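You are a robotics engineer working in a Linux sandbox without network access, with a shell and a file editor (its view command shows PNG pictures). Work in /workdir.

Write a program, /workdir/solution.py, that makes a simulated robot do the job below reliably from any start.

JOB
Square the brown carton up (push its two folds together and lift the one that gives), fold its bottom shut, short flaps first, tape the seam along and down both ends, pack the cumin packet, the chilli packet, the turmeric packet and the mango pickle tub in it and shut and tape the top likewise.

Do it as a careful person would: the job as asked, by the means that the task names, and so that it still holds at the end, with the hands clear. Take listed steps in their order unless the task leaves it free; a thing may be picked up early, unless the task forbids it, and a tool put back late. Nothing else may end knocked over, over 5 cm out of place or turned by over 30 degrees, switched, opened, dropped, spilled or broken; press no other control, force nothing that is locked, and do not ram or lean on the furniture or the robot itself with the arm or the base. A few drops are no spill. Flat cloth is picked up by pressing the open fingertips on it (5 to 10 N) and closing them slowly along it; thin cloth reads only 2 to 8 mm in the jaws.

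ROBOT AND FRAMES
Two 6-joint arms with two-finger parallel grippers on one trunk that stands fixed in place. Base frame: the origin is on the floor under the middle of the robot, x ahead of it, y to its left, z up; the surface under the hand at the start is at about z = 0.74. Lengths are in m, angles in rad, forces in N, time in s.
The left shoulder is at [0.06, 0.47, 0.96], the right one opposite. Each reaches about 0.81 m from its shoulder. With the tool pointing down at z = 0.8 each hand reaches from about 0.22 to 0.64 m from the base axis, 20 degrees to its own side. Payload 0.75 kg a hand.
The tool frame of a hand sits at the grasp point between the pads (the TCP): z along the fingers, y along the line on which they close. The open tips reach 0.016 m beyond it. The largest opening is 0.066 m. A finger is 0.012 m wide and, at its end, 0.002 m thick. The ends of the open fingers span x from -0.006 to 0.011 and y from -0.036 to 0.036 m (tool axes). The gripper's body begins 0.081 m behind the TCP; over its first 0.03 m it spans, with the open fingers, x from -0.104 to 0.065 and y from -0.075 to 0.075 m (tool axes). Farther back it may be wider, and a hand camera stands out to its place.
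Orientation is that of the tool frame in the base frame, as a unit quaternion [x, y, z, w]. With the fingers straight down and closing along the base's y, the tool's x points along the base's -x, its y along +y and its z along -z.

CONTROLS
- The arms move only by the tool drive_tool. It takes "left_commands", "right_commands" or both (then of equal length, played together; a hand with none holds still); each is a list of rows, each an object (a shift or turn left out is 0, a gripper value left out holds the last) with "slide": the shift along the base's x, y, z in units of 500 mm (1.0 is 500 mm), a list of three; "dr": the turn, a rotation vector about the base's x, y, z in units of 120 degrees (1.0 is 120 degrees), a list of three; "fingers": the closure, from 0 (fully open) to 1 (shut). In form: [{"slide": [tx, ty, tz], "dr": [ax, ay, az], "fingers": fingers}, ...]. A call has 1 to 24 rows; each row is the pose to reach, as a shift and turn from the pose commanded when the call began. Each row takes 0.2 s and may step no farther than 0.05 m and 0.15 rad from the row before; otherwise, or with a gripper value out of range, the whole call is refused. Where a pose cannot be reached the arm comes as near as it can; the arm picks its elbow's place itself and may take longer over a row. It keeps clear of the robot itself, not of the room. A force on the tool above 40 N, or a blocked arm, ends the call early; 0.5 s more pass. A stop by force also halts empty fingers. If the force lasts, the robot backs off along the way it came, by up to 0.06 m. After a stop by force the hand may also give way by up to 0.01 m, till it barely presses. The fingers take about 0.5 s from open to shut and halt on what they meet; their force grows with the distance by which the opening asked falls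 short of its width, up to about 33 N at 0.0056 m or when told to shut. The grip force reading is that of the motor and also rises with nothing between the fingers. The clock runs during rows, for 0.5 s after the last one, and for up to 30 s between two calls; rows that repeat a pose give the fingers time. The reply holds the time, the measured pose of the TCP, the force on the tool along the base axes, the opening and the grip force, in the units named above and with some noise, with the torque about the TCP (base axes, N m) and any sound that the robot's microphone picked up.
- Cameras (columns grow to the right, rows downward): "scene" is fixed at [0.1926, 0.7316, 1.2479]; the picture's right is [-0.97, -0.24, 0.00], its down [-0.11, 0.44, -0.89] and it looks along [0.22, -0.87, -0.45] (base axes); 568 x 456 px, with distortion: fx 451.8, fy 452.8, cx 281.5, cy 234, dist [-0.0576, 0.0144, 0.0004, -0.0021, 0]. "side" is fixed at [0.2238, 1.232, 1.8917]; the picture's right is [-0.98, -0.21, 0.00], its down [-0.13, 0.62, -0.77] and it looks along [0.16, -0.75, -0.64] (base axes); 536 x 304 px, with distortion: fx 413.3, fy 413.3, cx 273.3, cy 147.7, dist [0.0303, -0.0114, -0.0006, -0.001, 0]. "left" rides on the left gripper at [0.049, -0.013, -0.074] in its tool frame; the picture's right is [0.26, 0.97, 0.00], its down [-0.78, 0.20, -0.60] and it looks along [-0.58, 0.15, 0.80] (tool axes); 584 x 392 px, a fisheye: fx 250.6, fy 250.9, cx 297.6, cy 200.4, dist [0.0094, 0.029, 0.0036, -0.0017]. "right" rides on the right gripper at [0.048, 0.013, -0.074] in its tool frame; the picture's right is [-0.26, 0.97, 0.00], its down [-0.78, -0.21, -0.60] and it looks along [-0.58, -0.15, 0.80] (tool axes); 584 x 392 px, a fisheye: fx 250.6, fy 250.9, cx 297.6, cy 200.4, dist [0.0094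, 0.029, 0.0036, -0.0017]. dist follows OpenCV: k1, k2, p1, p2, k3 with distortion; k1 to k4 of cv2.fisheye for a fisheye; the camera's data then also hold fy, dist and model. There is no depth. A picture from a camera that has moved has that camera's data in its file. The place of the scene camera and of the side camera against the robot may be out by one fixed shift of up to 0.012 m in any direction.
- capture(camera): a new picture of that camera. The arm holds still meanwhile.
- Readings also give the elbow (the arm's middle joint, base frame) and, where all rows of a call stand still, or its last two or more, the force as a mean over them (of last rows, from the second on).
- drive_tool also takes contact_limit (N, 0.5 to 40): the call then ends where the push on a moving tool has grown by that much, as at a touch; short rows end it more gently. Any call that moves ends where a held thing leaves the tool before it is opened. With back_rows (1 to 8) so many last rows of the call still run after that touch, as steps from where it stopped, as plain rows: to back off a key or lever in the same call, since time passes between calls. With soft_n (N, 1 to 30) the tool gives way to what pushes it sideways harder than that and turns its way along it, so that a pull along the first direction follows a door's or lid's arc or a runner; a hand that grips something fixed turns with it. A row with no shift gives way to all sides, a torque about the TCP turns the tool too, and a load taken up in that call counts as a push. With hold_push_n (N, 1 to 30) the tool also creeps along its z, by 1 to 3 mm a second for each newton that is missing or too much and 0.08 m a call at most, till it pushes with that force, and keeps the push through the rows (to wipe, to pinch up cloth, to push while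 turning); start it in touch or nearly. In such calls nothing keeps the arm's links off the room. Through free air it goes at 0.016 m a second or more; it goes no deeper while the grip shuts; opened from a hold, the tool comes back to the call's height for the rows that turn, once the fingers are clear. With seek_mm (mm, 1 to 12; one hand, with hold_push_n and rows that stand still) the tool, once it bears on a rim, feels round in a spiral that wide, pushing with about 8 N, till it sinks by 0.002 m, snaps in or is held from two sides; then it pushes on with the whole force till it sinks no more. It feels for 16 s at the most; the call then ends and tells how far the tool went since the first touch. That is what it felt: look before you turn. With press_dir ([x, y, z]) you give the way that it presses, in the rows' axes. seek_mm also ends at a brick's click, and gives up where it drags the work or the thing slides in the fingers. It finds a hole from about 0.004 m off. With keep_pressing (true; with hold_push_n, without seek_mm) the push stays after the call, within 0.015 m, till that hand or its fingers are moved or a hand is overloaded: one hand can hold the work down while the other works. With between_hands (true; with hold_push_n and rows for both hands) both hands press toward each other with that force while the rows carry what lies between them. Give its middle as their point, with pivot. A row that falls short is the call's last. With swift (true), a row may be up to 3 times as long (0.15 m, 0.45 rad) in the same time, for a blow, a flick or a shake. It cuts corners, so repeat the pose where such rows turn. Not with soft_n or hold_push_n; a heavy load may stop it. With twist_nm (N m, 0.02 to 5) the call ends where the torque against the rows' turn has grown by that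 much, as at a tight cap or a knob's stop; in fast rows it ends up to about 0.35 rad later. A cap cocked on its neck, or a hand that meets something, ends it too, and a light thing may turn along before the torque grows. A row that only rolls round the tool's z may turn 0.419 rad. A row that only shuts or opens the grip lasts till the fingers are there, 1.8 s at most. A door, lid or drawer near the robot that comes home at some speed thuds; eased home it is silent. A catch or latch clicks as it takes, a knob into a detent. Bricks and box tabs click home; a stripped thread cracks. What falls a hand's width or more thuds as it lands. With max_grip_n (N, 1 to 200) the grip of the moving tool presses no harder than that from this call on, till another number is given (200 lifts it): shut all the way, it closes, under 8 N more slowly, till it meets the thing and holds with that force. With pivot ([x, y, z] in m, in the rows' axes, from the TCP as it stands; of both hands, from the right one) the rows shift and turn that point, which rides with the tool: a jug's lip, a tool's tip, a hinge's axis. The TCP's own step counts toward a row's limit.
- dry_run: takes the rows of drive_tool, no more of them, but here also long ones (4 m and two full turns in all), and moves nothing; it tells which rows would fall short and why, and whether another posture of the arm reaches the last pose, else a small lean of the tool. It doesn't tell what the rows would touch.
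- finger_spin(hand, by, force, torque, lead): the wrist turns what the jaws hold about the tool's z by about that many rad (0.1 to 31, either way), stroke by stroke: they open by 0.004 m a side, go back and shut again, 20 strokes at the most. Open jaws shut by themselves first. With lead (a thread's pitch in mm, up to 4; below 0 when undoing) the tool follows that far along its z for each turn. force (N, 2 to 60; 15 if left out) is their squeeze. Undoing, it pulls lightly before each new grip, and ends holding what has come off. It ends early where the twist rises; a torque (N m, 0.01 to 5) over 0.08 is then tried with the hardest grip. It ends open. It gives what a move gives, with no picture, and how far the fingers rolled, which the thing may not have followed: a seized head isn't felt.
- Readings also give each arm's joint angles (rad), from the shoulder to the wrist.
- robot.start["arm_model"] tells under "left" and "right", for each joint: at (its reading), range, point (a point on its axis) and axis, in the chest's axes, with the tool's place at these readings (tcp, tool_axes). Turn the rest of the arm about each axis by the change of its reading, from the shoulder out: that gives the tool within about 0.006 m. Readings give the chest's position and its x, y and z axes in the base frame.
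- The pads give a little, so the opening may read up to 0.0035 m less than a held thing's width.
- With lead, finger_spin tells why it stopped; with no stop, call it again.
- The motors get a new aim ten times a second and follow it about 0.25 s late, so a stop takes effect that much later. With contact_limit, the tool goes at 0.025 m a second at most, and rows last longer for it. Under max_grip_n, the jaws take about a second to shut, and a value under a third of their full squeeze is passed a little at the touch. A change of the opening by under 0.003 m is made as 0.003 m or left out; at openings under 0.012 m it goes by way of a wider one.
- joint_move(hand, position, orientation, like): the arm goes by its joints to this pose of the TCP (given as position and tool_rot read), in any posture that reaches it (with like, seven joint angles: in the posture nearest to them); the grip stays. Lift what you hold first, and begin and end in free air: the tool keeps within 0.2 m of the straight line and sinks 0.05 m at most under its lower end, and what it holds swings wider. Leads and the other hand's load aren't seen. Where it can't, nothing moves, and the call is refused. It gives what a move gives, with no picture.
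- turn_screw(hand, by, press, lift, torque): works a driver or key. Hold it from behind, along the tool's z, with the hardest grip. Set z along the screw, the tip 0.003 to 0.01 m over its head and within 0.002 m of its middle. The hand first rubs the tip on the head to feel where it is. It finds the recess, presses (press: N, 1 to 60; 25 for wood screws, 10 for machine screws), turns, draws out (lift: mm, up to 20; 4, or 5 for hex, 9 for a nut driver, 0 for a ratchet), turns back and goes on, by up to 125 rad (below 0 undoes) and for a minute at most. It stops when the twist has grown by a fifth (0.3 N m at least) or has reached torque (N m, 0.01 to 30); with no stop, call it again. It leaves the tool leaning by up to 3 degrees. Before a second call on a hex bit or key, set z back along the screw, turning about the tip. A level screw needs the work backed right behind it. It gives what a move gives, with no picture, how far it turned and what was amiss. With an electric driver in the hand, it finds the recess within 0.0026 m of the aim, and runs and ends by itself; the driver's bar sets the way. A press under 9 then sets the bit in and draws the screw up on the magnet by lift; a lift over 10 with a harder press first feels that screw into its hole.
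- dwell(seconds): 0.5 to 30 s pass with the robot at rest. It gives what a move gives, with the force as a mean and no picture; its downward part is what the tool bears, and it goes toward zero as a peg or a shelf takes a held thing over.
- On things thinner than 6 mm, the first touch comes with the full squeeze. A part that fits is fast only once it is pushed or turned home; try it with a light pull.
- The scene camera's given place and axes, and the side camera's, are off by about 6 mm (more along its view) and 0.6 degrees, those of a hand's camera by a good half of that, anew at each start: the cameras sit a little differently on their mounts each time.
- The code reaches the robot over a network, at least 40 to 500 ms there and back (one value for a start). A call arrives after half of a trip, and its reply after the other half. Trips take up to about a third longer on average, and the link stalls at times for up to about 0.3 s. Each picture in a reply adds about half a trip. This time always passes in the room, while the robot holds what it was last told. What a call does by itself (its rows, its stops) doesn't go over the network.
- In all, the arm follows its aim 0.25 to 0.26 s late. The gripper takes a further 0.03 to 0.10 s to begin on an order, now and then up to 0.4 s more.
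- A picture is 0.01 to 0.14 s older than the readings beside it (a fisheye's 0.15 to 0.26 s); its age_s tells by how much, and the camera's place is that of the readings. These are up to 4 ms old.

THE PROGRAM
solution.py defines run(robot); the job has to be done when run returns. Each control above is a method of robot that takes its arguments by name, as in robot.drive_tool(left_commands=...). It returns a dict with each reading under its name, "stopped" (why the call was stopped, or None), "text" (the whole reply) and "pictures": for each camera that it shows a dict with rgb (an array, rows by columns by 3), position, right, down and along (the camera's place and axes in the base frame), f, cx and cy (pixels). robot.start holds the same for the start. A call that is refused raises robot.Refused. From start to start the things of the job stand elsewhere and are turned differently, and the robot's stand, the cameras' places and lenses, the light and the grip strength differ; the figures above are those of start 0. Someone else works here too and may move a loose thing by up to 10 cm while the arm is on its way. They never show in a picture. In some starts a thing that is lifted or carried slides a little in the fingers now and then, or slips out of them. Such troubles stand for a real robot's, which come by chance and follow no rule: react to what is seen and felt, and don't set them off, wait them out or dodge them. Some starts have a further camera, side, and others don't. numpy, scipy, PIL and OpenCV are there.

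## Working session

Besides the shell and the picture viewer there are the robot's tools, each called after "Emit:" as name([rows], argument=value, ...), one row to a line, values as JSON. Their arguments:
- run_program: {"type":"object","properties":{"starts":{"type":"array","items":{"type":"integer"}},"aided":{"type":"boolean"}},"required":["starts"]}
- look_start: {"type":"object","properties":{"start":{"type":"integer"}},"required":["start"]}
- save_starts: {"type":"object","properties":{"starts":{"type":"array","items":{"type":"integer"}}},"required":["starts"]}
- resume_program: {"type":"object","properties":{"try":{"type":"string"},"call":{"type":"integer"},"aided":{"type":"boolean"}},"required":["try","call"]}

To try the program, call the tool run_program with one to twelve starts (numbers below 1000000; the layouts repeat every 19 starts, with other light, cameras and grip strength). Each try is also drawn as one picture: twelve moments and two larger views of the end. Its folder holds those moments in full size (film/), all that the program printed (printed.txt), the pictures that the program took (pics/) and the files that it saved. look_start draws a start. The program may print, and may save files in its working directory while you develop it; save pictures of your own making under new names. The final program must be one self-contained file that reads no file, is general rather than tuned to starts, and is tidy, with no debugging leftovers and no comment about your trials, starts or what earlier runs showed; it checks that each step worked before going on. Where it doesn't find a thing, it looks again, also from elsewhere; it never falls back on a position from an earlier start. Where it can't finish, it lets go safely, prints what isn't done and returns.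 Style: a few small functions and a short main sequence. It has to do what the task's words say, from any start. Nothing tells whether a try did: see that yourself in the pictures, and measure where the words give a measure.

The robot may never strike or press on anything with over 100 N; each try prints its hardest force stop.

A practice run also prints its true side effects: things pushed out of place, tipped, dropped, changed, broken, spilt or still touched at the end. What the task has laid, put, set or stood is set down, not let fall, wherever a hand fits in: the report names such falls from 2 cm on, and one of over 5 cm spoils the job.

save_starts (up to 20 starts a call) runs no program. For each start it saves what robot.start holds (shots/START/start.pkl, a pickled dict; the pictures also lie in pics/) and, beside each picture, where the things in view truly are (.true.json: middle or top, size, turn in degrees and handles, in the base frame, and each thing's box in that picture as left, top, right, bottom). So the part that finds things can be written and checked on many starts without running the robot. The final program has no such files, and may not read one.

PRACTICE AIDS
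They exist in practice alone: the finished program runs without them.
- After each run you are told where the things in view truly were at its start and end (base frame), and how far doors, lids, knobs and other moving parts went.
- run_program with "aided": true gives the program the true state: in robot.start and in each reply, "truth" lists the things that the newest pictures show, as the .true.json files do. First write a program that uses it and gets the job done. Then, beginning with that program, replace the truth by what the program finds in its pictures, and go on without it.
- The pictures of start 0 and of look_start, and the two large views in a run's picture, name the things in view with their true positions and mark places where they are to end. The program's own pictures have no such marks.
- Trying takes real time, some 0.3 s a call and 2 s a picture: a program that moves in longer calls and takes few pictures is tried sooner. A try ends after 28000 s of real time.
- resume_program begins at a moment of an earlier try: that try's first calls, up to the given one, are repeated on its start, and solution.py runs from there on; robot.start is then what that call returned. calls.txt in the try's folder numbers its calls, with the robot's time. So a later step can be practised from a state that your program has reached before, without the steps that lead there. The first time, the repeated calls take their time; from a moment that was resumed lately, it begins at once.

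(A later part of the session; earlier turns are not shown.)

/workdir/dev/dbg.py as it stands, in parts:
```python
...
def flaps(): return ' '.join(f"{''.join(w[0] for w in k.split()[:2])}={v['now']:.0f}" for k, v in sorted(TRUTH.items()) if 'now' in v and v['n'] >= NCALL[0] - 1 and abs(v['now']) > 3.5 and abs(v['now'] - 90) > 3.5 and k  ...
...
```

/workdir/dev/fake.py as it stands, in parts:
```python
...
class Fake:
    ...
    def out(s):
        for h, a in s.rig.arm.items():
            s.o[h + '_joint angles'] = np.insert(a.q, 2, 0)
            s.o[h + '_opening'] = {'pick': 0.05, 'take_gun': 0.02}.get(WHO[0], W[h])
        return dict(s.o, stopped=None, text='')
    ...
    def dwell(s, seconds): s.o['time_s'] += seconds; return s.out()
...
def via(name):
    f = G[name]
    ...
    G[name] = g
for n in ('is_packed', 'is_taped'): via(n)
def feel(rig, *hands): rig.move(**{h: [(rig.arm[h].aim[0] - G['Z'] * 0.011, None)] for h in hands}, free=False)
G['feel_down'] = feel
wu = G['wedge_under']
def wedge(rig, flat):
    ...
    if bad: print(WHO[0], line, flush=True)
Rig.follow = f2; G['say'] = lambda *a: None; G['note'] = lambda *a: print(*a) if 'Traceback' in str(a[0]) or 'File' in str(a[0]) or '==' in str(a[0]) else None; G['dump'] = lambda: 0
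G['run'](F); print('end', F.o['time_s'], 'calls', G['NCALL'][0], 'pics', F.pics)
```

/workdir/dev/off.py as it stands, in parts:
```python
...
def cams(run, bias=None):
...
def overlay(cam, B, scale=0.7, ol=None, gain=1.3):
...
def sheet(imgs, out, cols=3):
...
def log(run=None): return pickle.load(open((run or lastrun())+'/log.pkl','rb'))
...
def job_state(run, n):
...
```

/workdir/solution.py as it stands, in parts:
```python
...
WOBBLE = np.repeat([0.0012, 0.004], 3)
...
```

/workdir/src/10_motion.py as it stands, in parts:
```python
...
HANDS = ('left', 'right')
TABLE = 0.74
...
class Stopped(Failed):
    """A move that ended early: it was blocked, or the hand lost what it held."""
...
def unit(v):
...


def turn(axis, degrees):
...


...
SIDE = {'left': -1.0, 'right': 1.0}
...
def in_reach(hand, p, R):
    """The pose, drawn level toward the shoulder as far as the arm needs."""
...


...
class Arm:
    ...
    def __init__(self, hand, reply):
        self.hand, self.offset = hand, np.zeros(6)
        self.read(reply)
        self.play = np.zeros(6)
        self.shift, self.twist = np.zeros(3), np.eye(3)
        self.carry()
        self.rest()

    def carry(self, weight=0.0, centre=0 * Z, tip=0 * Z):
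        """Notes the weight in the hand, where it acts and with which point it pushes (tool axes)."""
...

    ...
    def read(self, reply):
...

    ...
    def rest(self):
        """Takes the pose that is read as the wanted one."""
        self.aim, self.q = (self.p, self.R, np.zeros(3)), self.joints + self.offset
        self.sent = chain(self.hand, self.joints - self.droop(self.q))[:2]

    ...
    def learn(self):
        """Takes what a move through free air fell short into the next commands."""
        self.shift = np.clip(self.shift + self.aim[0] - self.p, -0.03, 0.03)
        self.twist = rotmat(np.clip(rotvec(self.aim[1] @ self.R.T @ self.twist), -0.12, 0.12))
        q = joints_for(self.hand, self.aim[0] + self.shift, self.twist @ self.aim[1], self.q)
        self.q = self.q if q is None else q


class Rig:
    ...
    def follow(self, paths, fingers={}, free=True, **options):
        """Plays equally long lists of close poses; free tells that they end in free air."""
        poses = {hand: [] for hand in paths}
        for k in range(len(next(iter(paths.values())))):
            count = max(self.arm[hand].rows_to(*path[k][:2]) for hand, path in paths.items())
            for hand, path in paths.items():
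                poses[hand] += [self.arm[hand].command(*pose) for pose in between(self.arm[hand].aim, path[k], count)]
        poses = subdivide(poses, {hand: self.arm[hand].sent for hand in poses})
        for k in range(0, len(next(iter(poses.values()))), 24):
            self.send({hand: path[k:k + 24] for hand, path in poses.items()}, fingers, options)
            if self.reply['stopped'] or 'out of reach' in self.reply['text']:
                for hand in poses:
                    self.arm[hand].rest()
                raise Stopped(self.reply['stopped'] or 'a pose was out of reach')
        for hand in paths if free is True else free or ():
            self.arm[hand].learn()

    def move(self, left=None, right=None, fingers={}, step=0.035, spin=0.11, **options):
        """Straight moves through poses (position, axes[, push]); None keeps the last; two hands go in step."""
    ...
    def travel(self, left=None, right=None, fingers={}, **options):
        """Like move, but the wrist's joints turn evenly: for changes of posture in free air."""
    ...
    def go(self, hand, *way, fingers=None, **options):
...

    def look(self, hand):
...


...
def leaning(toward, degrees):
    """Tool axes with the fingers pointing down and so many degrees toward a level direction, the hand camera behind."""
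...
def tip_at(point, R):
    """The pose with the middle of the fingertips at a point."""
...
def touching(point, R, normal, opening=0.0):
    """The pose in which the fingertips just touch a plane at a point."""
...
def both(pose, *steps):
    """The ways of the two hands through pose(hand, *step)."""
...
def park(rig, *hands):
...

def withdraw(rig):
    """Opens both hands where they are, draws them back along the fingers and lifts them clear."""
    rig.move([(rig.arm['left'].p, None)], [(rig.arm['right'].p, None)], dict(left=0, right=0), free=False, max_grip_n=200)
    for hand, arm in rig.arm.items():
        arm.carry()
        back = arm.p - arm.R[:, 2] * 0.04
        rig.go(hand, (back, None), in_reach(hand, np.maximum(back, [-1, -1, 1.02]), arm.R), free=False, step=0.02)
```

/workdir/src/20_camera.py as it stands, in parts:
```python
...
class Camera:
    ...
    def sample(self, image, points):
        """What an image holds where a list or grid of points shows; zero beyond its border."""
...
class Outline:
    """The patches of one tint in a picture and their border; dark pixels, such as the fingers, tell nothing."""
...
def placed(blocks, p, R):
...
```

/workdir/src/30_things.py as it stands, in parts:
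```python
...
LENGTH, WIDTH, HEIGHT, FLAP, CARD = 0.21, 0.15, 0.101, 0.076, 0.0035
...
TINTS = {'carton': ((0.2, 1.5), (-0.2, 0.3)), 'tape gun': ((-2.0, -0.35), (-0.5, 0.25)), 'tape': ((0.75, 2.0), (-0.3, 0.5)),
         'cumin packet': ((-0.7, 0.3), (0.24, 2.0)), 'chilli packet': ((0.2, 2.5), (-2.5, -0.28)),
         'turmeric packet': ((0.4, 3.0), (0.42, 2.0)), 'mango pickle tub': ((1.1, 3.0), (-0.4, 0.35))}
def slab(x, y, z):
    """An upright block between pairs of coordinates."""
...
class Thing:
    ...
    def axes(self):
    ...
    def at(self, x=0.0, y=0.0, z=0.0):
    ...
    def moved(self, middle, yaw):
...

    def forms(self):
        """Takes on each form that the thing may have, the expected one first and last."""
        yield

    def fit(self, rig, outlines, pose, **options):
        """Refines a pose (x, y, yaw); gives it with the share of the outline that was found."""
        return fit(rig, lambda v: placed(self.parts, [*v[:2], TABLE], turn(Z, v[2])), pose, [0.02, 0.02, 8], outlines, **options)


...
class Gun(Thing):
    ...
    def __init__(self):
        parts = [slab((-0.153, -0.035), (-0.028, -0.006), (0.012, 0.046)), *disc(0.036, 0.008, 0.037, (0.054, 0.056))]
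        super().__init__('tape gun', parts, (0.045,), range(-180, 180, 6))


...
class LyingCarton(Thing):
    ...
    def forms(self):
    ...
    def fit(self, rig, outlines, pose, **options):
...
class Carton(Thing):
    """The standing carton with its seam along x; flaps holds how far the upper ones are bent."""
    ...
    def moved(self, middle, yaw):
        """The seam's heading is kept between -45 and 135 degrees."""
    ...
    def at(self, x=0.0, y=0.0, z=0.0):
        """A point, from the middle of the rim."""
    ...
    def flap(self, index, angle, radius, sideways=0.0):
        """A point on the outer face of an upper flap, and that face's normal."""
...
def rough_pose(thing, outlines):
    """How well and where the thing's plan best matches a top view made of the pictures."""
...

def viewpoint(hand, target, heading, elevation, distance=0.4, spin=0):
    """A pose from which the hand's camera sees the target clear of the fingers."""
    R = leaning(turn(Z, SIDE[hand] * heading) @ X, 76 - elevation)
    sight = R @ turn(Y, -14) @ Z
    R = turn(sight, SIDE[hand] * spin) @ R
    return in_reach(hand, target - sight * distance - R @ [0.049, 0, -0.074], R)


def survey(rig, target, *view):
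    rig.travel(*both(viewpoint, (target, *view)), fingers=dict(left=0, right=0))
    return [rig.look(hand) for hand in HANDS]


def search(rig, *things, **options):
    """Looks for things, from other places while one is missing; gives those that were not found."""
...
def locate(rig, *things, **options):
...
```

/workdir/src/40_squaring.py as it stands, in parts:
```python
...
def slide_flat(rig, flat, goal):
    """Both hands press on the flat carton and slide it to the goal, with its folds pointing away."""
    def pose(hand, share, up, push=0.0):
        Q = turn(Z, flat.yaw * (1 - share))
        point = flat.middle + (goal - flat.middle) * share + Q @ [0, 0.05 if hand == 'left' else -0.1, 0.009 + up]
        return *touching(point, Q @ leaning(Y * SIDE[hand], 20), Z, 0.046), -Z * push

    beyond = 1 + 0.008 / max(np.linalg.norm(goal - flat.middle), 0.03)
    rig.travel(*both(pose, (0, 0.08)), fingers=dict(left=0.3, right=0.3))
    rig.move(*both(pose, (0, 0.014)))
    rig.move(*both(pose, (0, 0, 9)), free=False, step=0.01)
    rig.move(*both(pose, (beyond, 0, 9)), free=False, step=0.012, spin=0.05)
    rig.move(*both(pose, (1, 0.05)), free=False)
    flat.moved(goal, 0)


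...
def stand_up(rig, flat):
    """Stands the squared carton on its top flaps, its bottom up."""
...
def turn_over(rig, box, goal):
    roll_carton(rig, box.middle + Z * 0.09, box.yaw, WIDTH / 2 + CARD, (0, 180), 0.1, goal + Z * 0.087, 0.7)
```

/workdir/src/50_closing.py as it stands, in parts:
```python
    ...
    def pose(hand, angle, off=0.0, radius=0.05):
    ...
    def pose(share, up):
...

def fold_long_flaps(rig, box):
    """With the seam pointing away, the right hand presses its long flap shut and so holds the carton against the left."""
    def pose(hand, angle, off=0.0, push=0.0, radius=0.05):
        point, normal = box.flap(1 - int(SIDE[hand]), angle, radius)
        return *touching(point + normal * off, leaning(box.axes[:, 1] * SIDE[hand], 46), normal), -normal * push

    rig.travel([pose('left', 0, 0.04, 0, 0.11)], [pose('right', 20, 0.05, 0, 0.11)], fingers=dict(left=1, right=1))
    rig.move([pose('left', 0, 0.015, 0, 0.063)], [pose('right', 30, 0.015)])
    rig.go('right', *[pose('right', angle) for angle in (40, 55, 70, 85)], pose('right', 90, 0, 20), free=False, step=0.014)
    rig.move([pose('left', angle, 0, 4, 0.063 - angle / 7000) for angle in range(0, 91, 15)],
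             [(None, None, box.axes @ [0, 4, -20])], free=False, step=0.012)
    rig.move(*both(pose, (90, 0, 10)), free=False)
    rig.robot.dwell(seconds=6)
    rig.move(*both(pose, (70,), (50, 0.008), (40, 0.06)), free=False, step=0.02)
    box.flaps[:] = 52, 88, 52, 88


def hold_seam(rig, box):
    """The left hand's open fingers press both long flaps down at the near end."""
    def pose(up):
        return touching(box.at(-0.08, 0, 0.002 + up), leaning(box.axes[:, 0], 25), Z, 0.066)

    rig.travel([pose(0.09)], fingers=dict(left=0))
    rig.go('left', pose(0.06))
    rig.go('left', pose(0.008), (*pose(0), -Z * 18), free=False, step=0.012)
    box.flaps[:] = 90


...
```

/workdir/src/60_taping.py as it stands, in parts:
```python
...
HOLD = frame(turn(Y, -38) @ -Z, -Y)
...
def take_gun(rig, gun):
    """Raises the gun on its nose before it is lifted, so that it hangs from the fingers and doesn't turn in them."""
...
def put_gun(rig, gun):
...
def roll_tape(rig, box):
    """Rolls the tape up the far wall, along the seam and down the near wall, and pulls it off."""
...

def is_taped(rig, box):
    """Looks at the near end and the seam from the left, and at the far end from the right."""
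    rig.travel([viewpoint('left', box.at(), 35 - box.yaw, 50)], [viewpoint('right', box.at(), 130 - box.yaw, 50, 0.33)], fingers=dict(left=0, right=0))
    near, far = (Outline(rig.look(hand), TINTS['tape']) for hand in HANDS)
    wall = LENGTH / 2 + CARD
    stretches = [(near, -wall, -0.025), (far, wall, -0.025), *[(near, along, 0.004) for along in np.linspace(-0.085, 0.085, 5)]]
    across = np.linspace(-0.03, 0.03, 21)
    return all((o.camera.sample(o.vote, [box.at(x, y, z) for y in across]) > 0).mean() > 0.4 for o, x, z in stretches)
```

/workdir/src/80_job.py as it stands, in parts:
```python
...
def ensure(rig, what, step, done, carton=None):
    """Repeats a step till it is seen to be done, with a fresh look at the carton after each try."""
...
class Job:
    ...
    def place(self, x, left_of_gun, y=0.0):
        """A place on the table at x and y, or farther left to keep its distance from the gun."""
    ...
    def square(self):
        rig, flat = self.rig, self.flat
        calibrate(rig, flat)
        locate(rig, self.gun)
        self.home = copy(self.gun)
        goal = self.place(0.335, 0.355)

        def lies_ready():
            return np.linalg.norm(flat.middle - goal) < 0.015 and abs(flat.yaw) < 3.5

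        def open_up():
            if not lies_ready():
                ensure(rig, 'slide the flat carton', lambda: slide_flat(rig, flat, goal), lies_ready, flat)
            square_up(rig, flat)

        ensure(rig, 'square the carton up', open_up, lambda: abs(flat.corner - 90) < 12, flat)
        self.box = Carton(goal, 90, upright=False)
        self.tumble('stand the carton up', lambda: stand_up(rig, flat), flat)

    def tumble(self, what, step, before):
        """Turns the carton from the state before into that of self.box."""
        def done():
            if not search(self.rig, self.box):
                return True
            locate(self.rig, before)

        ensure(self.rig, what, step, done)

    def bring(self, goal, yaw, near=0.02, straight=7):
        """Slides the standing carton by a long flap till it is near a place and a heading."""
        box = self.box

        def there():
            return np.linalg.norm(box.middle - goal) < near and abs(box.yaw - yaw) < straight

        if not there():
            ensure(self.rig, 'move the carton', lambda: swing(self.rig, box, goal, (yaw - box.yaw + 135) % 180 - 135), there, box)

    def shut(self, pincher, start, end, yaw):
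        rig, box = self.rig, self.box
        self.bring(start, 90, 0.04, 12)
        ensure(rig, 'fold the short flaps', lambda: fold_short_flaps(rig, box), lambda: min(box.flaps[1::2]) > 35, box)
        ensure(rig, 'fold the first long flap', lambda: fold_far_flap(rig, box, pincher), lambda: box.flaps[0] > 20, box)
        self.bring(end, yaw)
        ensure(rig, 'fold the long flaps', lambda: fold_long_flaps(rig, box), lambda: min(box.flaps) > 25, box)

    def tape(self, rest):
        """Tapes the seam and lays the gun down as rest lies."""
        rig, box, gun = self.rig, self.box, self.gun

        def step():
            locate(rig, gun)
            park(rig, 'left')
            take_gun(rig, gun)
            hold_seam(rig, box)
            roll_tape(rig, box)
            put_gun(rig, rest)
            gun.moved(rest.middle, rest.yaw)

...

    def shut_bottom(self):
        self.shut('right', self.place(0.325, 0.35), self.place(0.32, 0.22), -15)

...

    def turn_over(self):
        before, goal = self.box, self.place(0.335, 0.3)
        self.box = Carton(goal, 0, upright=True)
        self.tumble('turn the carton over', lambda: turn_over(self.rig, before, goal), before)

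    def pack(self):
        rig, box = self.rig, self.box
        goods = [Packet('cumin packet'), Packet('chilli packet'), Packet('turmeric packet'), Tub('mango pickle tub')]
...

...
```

```bash
cd /workdir; grep -h -E 'put_gun|take_gun' runs/053_start7/say.txt | cut -c1-80; python3 - <<'E'
exec(open('/workdir/dev/off.py').read())
for s in (7,6):
  for e in log(f'/workdir/runs/053_start{s}'):
    t=e['TRUTH'].get('blue tape gun')
    if t and t['n']==e['n'] and 'state' in e and e['state']['right']['opening']<0.04:
        a=e['state']['right']; c,h=np.array(t['centre']),np.array(t['handles'][0]); d=a['R'].T@unit(c-h); d0=HOLD.T@unit([0.094,0.017,0])
        print(e['n'], np.int32(1000*(a['R'].T@(h-a['p']))).tolist(), round(np.degrees(np.arctan2(d[0],d[2])-np.arctan2(d0[0],d0[2]))), end=' | ')
  print()
E
```

```text
#148 274s take_gun R[380,-185,982] e[1,1,-1] 0d F[0,-1,2] o66 C[335,116,866] 166
#149 275s take_gun R[380,-185,842] e[-1,0,-2] 0d F[2,1,4] o66 C[335,116,866] 166
#151 277s take_gun R[381,-185,802] e[-1,0,-2] 1d F[0,1,4] o66 C[335,116,866] 166
#152 278s take_gun R[381,-185,762] e[0,0,2] 0d F[-4,-6,5] o66 C[335,116,866] 166
#153 279s take_gun R[381,-185,762] e[1,2,1] 0d F[-5,-5,8] o22 C[335,116,866] 166
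#154 283s take_gun R[381,-185,912] e[2,-1,0] 0d F[-11,-8,-5] o22 C[335,116,866] 
#155 285s take_gun R[381,-185,1054] e[3,-1,-1] 1d F[15,7,-1] o22 C[335,116,866] 
#177 340s put_gun R[381,-214,924] e[3,0,-2] 1d F[11,8,-4] o22 C[333,121,866] 166
#178 341s put_gun R[381,-214,893] e[-9,11,18] 1d F[-3,5,15] o23 C[333,121,866] 1
#179 345s put_gun R[381,-214,762] e[-1,-1,1] 0d F[-1,-2,6] o22 C[333,121,866] 16
#180 346s put_gun R[381,-214,762] e[-3,-2,-2] 0d F[-1,-1,2] o66 C[333,121,866] 1
#181 349s put_gun R[381,-214,982] e[-2,-1,1] 0d F[0,0,-6] o66 C[333,121,866] 166
#193 373s take_gun R[381,-211,982] e[2,-1,-5] 1d F[0,0,3] o66 C[333,121,866] 166
#194 374s take_gun R[381,-211,842] e[0,1,4] 0d F[1,3,4] o66 C[333,121,866] 166 9
#196 376s take_gun R[382,-213,802] e[-1,-2,-1] 0d F[0,2,4] o66 C[333,121,866] 16
#197 377s take_gun R[382,-213,762] e[2,-1,0] 0d F[-4,-4,5] o66 C[333,121,866] 16
#198 378s take_gun R[382,-213,762] e[3,0,1] 1d F[-4,-6,7] o22 C[333,121,866] 166
#199 382s take_gun R[382,-213,912] e[-4,2,-1] 0d F[-10,-6,-6] o22 C[333,121,866]
#200 385s take_gun R[382,-213,1054] e[-2,0,-2] 1d F[14,6,-1] o22 C[333,121,866] 
#222 439s put_gun R[381,-214,924] e[0,-2,-1] 1d F[12,9,-4] o22 C[331,123,866] 16
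#223 440s put_gun R[381,-214,893] e[-11,10,16] 1d F[-3,4,15] o23 C[331,123,866] 
#224 444s put_gun R[381,-214,762] e[-2,-2,0] 0d F[-2,0,5] o22 C[331,123,866] 167
#225 445s put_gun R[381,-214,762] e[-2,-2,-3] 1d F[0,-1,5] o66 C[331,123,866] 16
#226 448s put_gun R[381,-214,982] e[-2,1,1] 1d F[0,0,-5] o66 C[331,123,866] 167 
#238 471s take_gun R[383,-213,982] e[2,0,-4] 1d F[1,1,2] o66 C[331,123,866] 167 
#239 473s take_gun R[383,-213,842] e[-1,0,1] 0d F[2,2,3] o66 C[331,123,866] 167 
#241 474s take_gun R[392,-213,802] e[0,0,1] 0d F[-6,-5,5] o66 C[331,123,866] 167
#242 476s take_gun R[392,-213,762] e[1,-1,1] 1d F[-3,-5,6] o66 C[331,123,866] 16
#243 477s take_gun R[392,-213,762] e[1,1,-1] 0d F[-4,-2,6] o22 C[331,123,866] 16
#244 480s take_gun R[392,-213,912] e[-1,1,-3] 0d F[-11,-7,-4] o22 C[331,123,866]
#245 483s take_gun R[392,-213,1054] e[0,1,-3] 1d F[13,6,-2] o22 C[331,123,866] 1
#267 537s put_gun R[381,-214,924] e[4,-1,-4] 1d F[12,9,-5] o22 C[329,126,866] 16
#268 539s put_gun R[381,-214,893] e[-5,4,10] 1d F[3,4,6] o22 C[329,126,866] 167 
#269 542s put_gun R[381,-214,762] e[-3,-2,-1] 0d F[-1,0,5] o22 C[329,126,866] 16
#270 543s put_gun R[381,-214,762] e[-3,0,-1] 1d F[0,0,3] o66 C[329,126,866] 167 
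#271 545s put_gun R[381,-214,982] e[-2,1,2] 1d F[-1,-2,-6] o66 C[329,126,866] 16
51 [100, 27, -13] -113 | 52 [78, 27, -47] -112 | 53 [77, 28, -50] -112 | 54 [76, 28, -53] -111 | 55 [77, 29, -55] -110 | 56 [76, 29, -57] -109 | 57 [76, 30, -57] -109 | 58 [76, 30, -58] -108 | 59 [77, 30, -53] -109 | 60 [82, 28, -56] -109 | 61 [86, 26, -63] -110 | 62 [92, 27, -66] -111 | 63 [95, 30, -67] -111 | 64 [99, 34, -69] -111 | 65 [97, 37, -69] -110 | 66 [107, 34, -55] -114 | 67 [127, 36, -34] -111 | 68 [168, 40, -12] -106 | 69 [211, 37, -3] -105 | 70 [303, 34, -24] -108 | 71 [309, 34, -29] -108 | 72 [309, 34, -29] -108 | 73 [310, 35, -29] -108 | 74 [310, 35, -29] -108 | 75 [310, 35, -29] -108 | 76 [310, 35, -29] -108 | 77 [310, 35, -29] -108 | 78 [320, 30, -43] -114 | 79 [259, 28, 47] -111 | 80 [260, 28, 47] -111 | 82 [258, 28, 48] -111 | 153 [-40, 0, -38] 0 | 154 [-39, 0, -37] -2 | 155 [-38, 0, -35] -1 | 156 [-37, 0, -35] -1 | 157 [-38, 0, -36] -1 | 158 [-38, 0, -35] -1 | 159 [-36, 2, -36] -1 | 160 [-35, 3, -36] -1 | 161 [-35, 4, -36] -2 | 162 [-34, 4, -36] -2 | 163 [-35, 3, -36] -2 | 164 [-35, 3, -36] -2 | 165 [-36, 2, -36] -1 | 166 [-36, 3, -36] -1 | 167 [-36, 2, -36] -1 | 168 [-36, 2, -34] 0 | 170 [-37, 4, -38] 0 | 171 [-38, 1, -37] -1 | 172 [-37, -7, -37] 1 | 173 [-33, -1, -38] -3 | 174 [-32, -2, -37] -3 | 175 [-32, 0, -37] -3 | 176 [-30, 0, -36] -4 | 177 [-27, -1, -41] -12 | 178 [-28, -7, -41] -12 | 179 [-41, 0, -37] 2 | 198 [-40, 0, -42] -1 | 199 [-39, -1, -40] -2 | 200 [-38, 0, -39] -1 | 201 [-38, 0, -40] -2 | 202 [-38, 0, -40] -2 | 203 [-39, 0, -40] -1 | 204 [-36, 2, -39] -1 | 205 [-36, 3, -39] -1 | 206 [-29, 4, -37] -3 | 207 [-29, 3, -38] -4 | 208 [-30, 3, -38] -4 | 209 [-28, 3, -38] -4 | 210 [-29, 2, -39] -4 | 211 [-29, 2, -38] -3 | 212 [-29, 2, -38] -4 | 213 [-30, 2, -39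] -3 | 215 [-33, 4, -40] -2 | 216 [-32, 3, -40] -2 | 217 [-34, -5, -37] 3 | 218 [-29, -2, -39] -4 | 219 [-27, 0, -39] -6 | 220 [-27, 0, -39] -5 | 221 [-24, 0, -37] -7 | 222 [-24, 0, -40] -11 | 223 [-25, -7, -41] -11 | 224 [-37, -1, -37] 2 | 243 [-42, -1, -45] -1 | 244 [-40, -1, -43] -2 | 245 [-40, 0, -41] -1 | 246 [-39, 0, -41] -2 | 247 [-39, 0, -41] -2 | 248 [-39, 0, -42] -2 | 249 [-37, 4, -41] -1 | 250 [-36, 3, -42] -2 | 251 [-37, 3, -43] -2 | 252 [-36, 3, -42] -2 | 253 [-36, 3, -42] -2 | 254 [-36, 3, -42] -2 | 255 [-36, 3, -42] -2 | 256 [-36, 2, -42] -2 | 257 [-36, 3, -43] -2 | 258 [-37, 3, -42] -1 | 260 [-39, 3, -44] -1 | 261 [-40, 2, -45] -1 | 262 [-37, -5, -44] -1 | 263 [-38, -5, -43] -1 | 264 [-36, -5, -43] -2 | 265 [-36, -5, -44] -2 | 266 [-27, 1, -43] -7 | 267 [-31, 0, -43] -8 | 268 [-30, -4, -44] -9 | 269 [-39, 0, -41] 1 | 
43 [93, -10, -13] -111 | 44 [76, -14, -41] -112 | 45 [72, -16, -48] -112 | 46 [73, -14, -51] -110 | 47 [72, -14, -52] -110 | 48 [73, -13, -54] -110 | 49 [74, -14, -52] -112 | 50 [79, -15, -55] -110 | 51 [82, -14, -58] -111 | 52 [90, -15, -62] -111 | 53 [92, -12, -63] -111 | 54 [94, -8, -65] -111 | 55 [94, -7, -66] -110 | 56 [105, -10, -51] -112 | 57 [125, -9, -31] -111 | 58 [166, -8, -9] -108 | 59 [207, -9, 0] -107 | 60 [299, -9, -19] -109 | 61 [304, -11, -23] -110 | 62 [305, -9, -23] -110 | 63 [305, -9, -23] -110 | 64 [305, -9, -23] -110 | 65 [305, -10, -23] -110 | 66 [305, -10, -23] -110 | 67 [304, -9, -21] -110 | 68 [319, -14, -35] -114 | 69 [257, -16, 53] -111 | 70 [256, -17, 53] -112 | 72 [255, -17, 54] -112 | 149 [-35, -4, -36] 0 | 150 [-32, -2, -35] 0 | 151 [-33, -3, -35] 0 | 152 [-32, -3, -34] 0 | 153 [-32, -3, -35] 0 | 154 [-33, -2, -35] 0 | 155 [-34, 0, -33] 0 | 156 [-33, 1, -33] 1 | 157 [-34, 1, -34] 0 | 158 [-32, 2, -35] -1 | 159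 [-33, 0, -35] 0 | 160 [-32, 0, -35] 0 | 161 [-33, 0, -36] 0 | 162 [-33, 0, -34] 0 | 163 [-33, 0, -35] 0 | 164 [-33, 0, -35] 0 | 166 [-35, -1, -41] 0 | 167 [-36, -3, -40] 1 | 168 [-40, -7, -38] 5 | 169 [-34, -3, -40] 0 | 170 [-33, -4, -41] -1 | 171 [-33, -4, -40] 0 | 172 [-32, -3, -34] 0 | 173 [-29, -3, -35] -2 | 174 [-30, -3, -35] -2 | 175 [-35, -5, -33] 2 | 193 [-33, -4, -34] 0 | 194 [-30, -3, -34] 0 | 195 [-30, -3, -33] 1 | 196 [-30, -3, -33] 0 | 197 [-30, -3, -33] 1 | 198 [-30, -3, -34] 1 | 199 [-32, 0, -33] 0 | 200 [-32, 0, -32] 1 | 201 [-31, 1, -33] 0 | 202 [-31, 1, -33] 0 | 203 [-30, 0, -33] 0 | 204 [-31, 0, -33] 0 | 205 [-31, 0, -34] 0 | 206 [-31, 1, -34] 0 | 207 [-31, 0, -35] 0 | 208 [-31, 0, -35] 0 | 210 [-34, -1, -39] 0 | 211 [-33, -2, -39] 0 | 212 [-37, -7, -36] 7 | 213 [-31, -2, -39] -2 | 214 [-30, -4, -39] -1 | 215 [-29, -4, -38] -1 | 216 [-29, -3, -33] -1 | 217 [-25, -3, -36] -3 | 218 [-25, -3, -35] -4 | 219 [-32, -4, -32] 1 | 
```

```bash
cd /workdir; rm -f tmp/a.png; cat > tmp/t2.py <<'E'
exec(open('/workdir/dev/off.py').read())
ims=[]
for s,n in ((6,146),(6,234),(7,240)):
    run=f'/workdir/runs/053_start{s}'; C=[c for c in cams(run) if c.n==n]; r,J=job_state(run,n); b=J['gun']
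    O=[Outline(c,TINTS['tape gun']) for c in C]; sc,pose=rough_pose(b,O); v,sh=b.fit(r,O,pose,wobble=WOBBLE/100); print(sc,pose,v,sh)
    ims+=[overlay(o.camera,placed(b.parts,[*v[:2],TABLE],turn(Z,v[2])),1.3,o,gain=2)[:400,130:630] for o in O]
sheet(ims,'/workdir/tmp/a.png',3)
E
python3 tmp/t2.py
```

```text
0.865383 (np.float64(0.4720000000000003), np.float64(-0.1639999999999997), 6) [ 0.464  -0.1699  1.9514] 0.7258064516129032
0.8699419 (np.float64(0.4760000000000003), np.float64(-0.19199999999999973), 6) [ 0.4797 -0.1981  3.1469] 0.4492753623188406
0.88750315 (np.float64(0.42800000000000027), np.float64(-0.18799999999999972), 6) [ 0.4362 -0.1954  1.3067] 0.5263157894736842
```

View /workdir/tmp/a.png

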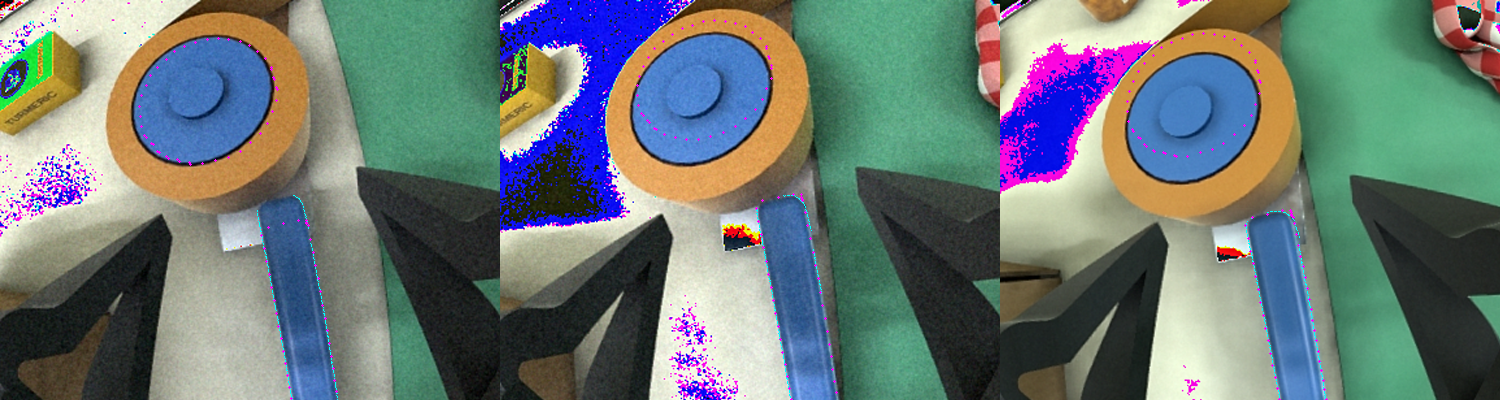

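```bash
cd /workdir; python3 - <<'E'
def sub(p, *pairs):
    s=open(p).read()
    for a,b in pairs:
        assert a in s, (p,a)
        s=s.replace(a,b)
    open(p,'w').write(s)
def between(p, a, b):
    s=open(p).read(); i=s.index(a); return s[i:s.index(b,i)] if b else s[i:]
sub('src/30_things.py',("slab((-0.153, -0.035)","slab((-0.153, -0.022)"),
('''    def fit(self, rig, outlines, pose, **options):
        yaw = self.yaw''','''    def forms(self):
        expected = self.flaps
        for folded in ((1, 1, 1, 1), (0, 1, 0, 1), (0, 0, 0, 0), (1, 1, 1, 1)):
            self.flaps = expected * folded
            yield

    def fit(self, rig, outlines, pose, **options):
        yaw = self.yaw'''),
(between('src/30_things.py','def viewpoint','def survey'),'''def viewpoint(hand, target, heading, elevation, distance=0.4, spin=0, aside=14):
    """A pose from which the hand's camera sees the target, so many degrees aside from the fingers' way."""
    R = leaning(turn(Z, SIDE[hand] * heading) @ X, 90 - aside - elevation)
    sight = R @ turn(Y, -aside) @ Z
    R = turn(sight, SIDE[hand] * spin) @ R
    return in_reach(hand, target - sight * distance - R @ [0.049, 0, -0.074], R)


'''))
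sub('src/40_squaring.py',
('''    def pose(hand, share, up, push=0.0):''','''    def pose(hand, share, up, down=0.0, along=0.0):'''),
('''Z, 0.046), -Z * push

    beyond = 1 + 0.008 / max(np.linalg.norm(goal - flat.middle), 0.03)
''','''Z, 0.046), way * along - Z * down

    way = (goal - flat.middle) / max(np.linalg.norm(goal - flat.middle), 0.03)
'''),
("both(pose, (beyond, 0, 9))","both(pose, (0.2, 0, 9, 8), (1, 0, 9, 8))"))
sub('src/50_closing.py',(between('src/50_closing.py','def fold_long_flaps','def hold_seam'),'''def fold_long_flaps(rig, box):
    """With the seam pointing away, one right finger presses its flap shut and the other backs the wall against the left hand."""
    def left(angle, off=0.0, push=0.0, radius=0.063):
        point, normal = box.flap(2, angle, radius - angle / 12000)
        return *touching(point + normal * off, leaning(-box.axes[:, 1], 46), normal), -normal * push

    def right(angle, off=0.0, down=0.0, inward=0.0, radius=0.056):
        point, normal = box.flap(0, angle, radius)
        R = box.axes @ turn(X, 30) @ leaning(X, 8)
        return *tip_at(point + normal * (off + 0.001) - R[:, 1] * 0.033, R), box.axes @ [0, inward, -down]

    rig.travel([left(0, 0.04, radius=0.11)], [right(20, 0.05, radius=0.11)], fingers=dict(left=1, right=0))
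    rig.move([left(0, 0.015)], [right(30, 0.015)])
    rig.go('right', *[right(angle) for angle in (40, 55, 70, 85)], right(90, 0, 18), free=False, step=0.014)
    rig.move([left(angle, 0, 6) for angle in range(0, 91, 15)], [right(90, 0, 18, 7 * np.cos(np.radians(angle))) for angle in range(0, 91, 15)],
             free=False, step=0.012)
    rig.move([left(90, 0, 10)], [right(90, 0, 10)], free=False)
    rig.robot.dwell(seconds=6)
    rig.move(*[[pose(70), pose(50, 0.008), pose(40, 0.06)] for pose in (left, right)], free=False, step=0.02)
    box.flaps[:] = 52, 88, 52, 88


'''))
sub('src/60_taping.py',(between('src/60_taping.py','def is_taped',None),'''def tape_seam(rig, box, gun, rest):
    """Tapes the seam and lays the gun down as rest lies, also if the taping was stopped."""
    locate(rig, gun)
    park(rig, 'left')
    take_gun(rig, gun)
    try:
        hold_seam(rig, box)
        roll_tape(rig, box)
    except Stopped:
        for hand in HANDS:
            draw_back(rig, hand, TABLE + box.rim + 0.3 * (hand == 'right') + 0.1 * (hand == 'left'))
        raise
    finally:
        if rig.arm['right'].opening > 0.012:
            put_gun(rig, rest)
            gun.moved(rest.middle, rest.yaw)


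def is_taped(rig, box):
    """Looks at the near end from the left and at the far end from the right; glare may hide parts of the seam from both."""
    def covered(outline, along, up):
        return np.mean(outline.camera.sample(outline.vote, [box.at(along, y, up) for y in np.linspace(-0.03, 0.03, 21)]) > 0) > 0.4

    wall = LENGTH / 2 + CARD
    rig.travel([viewpoint('left', box.at(), 35 - box.yaw, 50)], [viewpoint('right', box.at(wall, 0, -0.02), 135 + box.yaw, 45, 0.18, aside=42)],
               fingers=dict(left=0, right=0))
    near, far = (Outline(rig.look(hand), TINTS['tape']) for hand in HANDS)
    seam = [covered(near, along, 0.004) or covered(far, along, 0.004) for along in np.linspace(-0.09, 0.09, 7)]
    return covered(near, -wall, -0.025) and covered(far, wall, -0.025) and sum(seam) > 3
'''))
sub('src/10_motion.py',(between('src/10_motion.py','\n\ndef withdraw',None),'''
def draw_back(rig, hand, height):
    """Draws a hand back along its fingers and lifts it to a height at least."""
    arm = rig.arm[hand]
    back = arm.p - arm.R[:, 2] * 0.04
    rig.go(hand, (back, arm.R), in_reach(hand, np.maximum(back, [-1, -1, height]), arm.R), free=False, step=0.02)


def withdraw(rig):
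    """Opens both hands where they are and takes them clear."""
    rig.move([(rig.arm['left'].p, None)], [(rig.arm['right'].p, None)], dict(left=0, right=0), free=False, max_grip_n=200)
    for hand in HANDS:
        rig.arm[hand].carry()
        draw_back(rig, hand, 1.02)


'''),
('''        self.read(reply)
        self.play = np.zeros(6)
        self.shift, self.twist = np.zeros(3), np.eye(3)
''','''        self.read(reply)
        self.play = np.zeros(6)
'''),
('''        """Takes the pose that is read as the wanted one."""
''','''        """Takes the pose that is read as the wanted one."""
        self.shift, self.twist = np.zeros(3), np.eye(3)
'''),
('''        """Takes what a move through free air fell short into the next commands."""
''','''        """Takes what a move through free air fell short into the next commands."""
        if np.linalg.norm(self.aim[0] - self.p) > 0.022:
            raise Stopped(f'something was in the way of the {self.hand} hand')
'''),
("for hand in paths if free is True else free or ():","for hand in paths if free else ():"))
sub('src/80_job.py',(between('src/80_job.py',"        self.box = Carton(goal, 90, upright=False)",'    def bring'),'''        self.box = Carton(goal, 90, upright=False)

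        def stands():
            if not search(rig, self.box):
                return True
            locate(rig, flat)

        ensure(rig, 'stand the carton up', lambda: stand_up(rig, flat), stands)

'''),
("lambda: min(box.flaps[1::2]) > 35","lambda: min(box.flaps[1::2]) > 55"),("box.flaps[0] > 20","box.flaps[0] > 25"),("min(box.flaps) > 25","min(box.flaps) > 35"),
(between('src/80_job.py',"    def tape(self",'    def shut_bottom'),'''    def tape(self, rest):
        rig, box = self.rig, self.box
        ensure(rig, 'tape the seam', lambda: tape_seam(rig, box, self.gun, rest), lambda: is_taped(rig, box), box)

'''),
(between('src/80_job.py',"    def turn_over(self",'    def pack'),'''    def turn_over(self):
        """The carton has the same outline either way up, but only its bottom is taped."""
        rig, box = self.rig, self.box
        ensure(rig, 'turn the carton over', lambda: turn_over(rig, box, self.place(0.335, 0.3)), lambda: not is_taped(rig, box), box)
        self.box = Carton(box.middle, box.yaw, upright=True)

'''))
sub('src/40_squaring.py',("goal + Z * 0.087, 0.7)\n","goal + Z * 0.087, 0.7)\n    box.moved(goal, 0)\n"))
sub('dev/fake.py',("for n in ('is_packed', 'is_taped'): via(n)","for n in ('is_packed', 'is_taped'): via(n)\n_it = G['is_taped']; _c = [0]\ndef it2(*a): _it(*a); _c[0] += 1; return _c[0] != 2\nG['is_taped'] = it2"),("if 'Traceback' in str(a[0])","if 'EXC' in str(a[0])"))
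E
grep -n "free=" src/*.py | grep -v "free=False" ; ./mk.sh dev/full.py; (timeout 500 python3 dev/fake.py 7 > tmp/f7.txt 2>&1 &) ; timeout 500 python3 dev/fake.py 18 2>&1 | cut -c1-200; sleep 10; cut -c1-200 tmp/f7.txt
```

```text
src/10_motion.py:258:    def follow(self, paths, fingers={}, free=True, **options):
src/60_taping.py:53:    roll((far + 0.02, 0.01, 0, 0, 0, -0.12), (far + 0.025, -0.03, 0, 0, 0, -0.03), free=True)
src/60_taping.py:54:    roll((far + 0.015, -0.06, 0), free=True)
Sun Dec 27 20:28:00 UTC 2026
===== 0 square the carton up 0s
wedge_under #22 77s [ro 9 fish/handle]
feel #23 78s [l 7 f2+/table] [ro -2 fish/handle]
wedge_under #24 79s [ro 0 fish/handle]
wedge_under #25 80s [ro -0 fish/handle]
wedge_under #26 81s [ro -1 fish/handle]
wedge_under #27 83s [ro 6 fish/handle]
square_up #35 92s [l 7 f2+/table] [ro 8 fish/handle]
square_up #36 94s [l 7 f2+/table] [ro 12 fish/handle]
square_up #37 95s [l 7 f2+/table]
square_up #38 97s [l 7 f2+/table]
square_up #39 99s [l 7 f2+/table]
square_up #40 101s [l 7 f2+/table]
square_up #41 103s [l 7 f2+/table]
roll_carton #51 129s [ro 4 motor/handle]
roll_carton #52 130s [ro 7 motor/handle]
roll_carton #57 140s [ro 11 d405/roll]
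===== 1 fold the bottom shut 146s
===== 2 tape the bottom 254s
===== 3 turn the carton over 344s
roll_carton #139 369s [l 10 body/table] [r 10 body/table]
===== 4 pack the goods 384s
pick #193 496s [ro 9 fish/box2]
place #200 506s [ro -6 roll/box11]
survey #211 526s [ro -9 roll/box8]
place #223 557s [ro -17 roll/box2]
survey #229 569s [ro -9 roll/box8]
place #242 601s r m0.32 d0.14 b1.03 w0.593 [1.1,0.7,0.6,0.1,1.9,-2.0] [ro 4 plate/box2]
survey #248 615s [ro -5 roller/box11]
===== 5 fold the top shut 619s
fold_short_flaps #250 623s [ro -6 roll/box11]
survey #255 642s [ro -23 roll/box8]
fold_far_flap #257 651s [ro -12 roll/box2]
fold_far_flap #263 661s [LR 10 f0-/roll]
fold_far_flap #264 664s [LR 10 f0-/roll]
fold_far_flap #266 671s [LR 10 f0-/roll]
fold_far_flap #267 672s [LR 10 f0-/roll]
survey #270 679s [ro -4 roll/box2]
fold_long_flaps #280 707s [ro -2 plate/box2]
survey #287 728s [ro -1 roll/box2]
===== 6 tape the top 728s
take_gun #293 748s [r 11 handle/table]
take_gun #294 749s [r 11 handle/table]
===== END 822s
end 822.0000000000017 calls 320 pics 89
===== 0 square the carton up 0s
wedge_under #22 78s [ro 9 fish/handle]
feel #23 79s [l 7 f2+/table] [ro -2 fish/handle]
wedge_under #24 80s [ro 0 fish/handle]
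wedge_under #25 81s [ro -0 fish/handle]
wedge_under #26 82s [ro -1 fish/handle]
wedge_under #27 84s [ro 6 fish/handle]
square_up #35 93s [l 7 f2+/table] [ro 8 fish/handle]
square_up #36 95s [l 7 f2+/table] [ro 12 fish/handle]
square_up #37 96s [l 7 f2+/table]
square_up #38 98s [l 7 f2+/table]
square_up #39 100s [l 7 f2+/table]
square_up #40 102s [l 7 f2+/table]
square_up #41 104s [l 7 f2+/table]
roll_carton #51 129s [ro 4 motor/handle]
roll_carton #52 131s [ro 7 motor/handle]
roll_carton #57 140s [ro 11 d405/roll]
===== 1 fold the bottom shut 146s
===== 2 tape the bottom 256s
===== 3 turn the carton over 341s
roll_carton #139 367s [l 10 body/table] [r 10 body/table]
===== 4 pack the goods 382s
place #242 594s r m0.32 d0.14 b1.14 w0.593 [1.1,0.7,0.6,0.1,1.9,-2.0] [ro 4 plate/box2]
survey #248 608s [ro -5 roller/box11]
===== 5 fold the top shut 612s
fold_short_flaps #250 616s [ro -6 roll/box11]
survey #255 635s [ro -23 roll/box8]
fold_far_flap #257 644s [ro -12 roll/box2]
fold_far_flap #263 654s [LR 10 f0-/roll]
fold_far_flap #264 657s [LR 10 f0-/roll]
fold_far_flap #266 664s [LR 10 f0-/roll]
fold_far_flap #267 665s [LR 10 f0-/roll]
survey #270 672s [ro -4 roll/box2]
fold_long_flaps #280 700s [ro -2 plate/box2]
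survey #287 721s [ro -1 roll/box2]
===== 6 tape the top 721s
take_gun #293 738s [r 11 handle/table]
take_gun #294 739s [r 11 handle/table]
===== END 811s
end 811.0000000000016 calls 320 pics 89
```

```bash
cd /workdir; sed -i "s/{'pick': 0.05, 'take_gun': 0.02}.get(WHO\[0\], W\[h\])/{'pick': 0.05, 'take_gun': 0.02}.get(WHO[0], 0.02 if a.weight > 3 else W[h])/" dev/fake.py; timeout 500 python3 dev/fake.py 18 2>&1 | sed -n '/== 1/,$p' | cut -c1-200
```

```text
===== 1 fold the bottom shut 146s
===== 2 tape the bottom 254s
put_gun #130 347s r m0.22 d0.25 b0.20 w0.359 [0.5,0.4,2.6,-2.5,0.5,-0.2]
===== 3 turn the carton over 361s
roll_carton #144 386s [l 10 body/table] [r 10 body/table]
===== 4 pack the goods 401s
pick #197 512s [ro 9 fish/box2]
place #246 617s r m0.32 d0.14 b1.03 w0.593 [1.1,0.7,0.6,0.1,1.9,-2.0]
===== 5 fold the top shut 635s
===== 6 tape the top 744s
take_gun #299 770s r m0.16 d0.25 b0.20 w0.413 [0.3,0.2,1.8,0.1,1.4,-2.9]
===== END 858s
end 858.0000000000018 calls 330 pics 89
```

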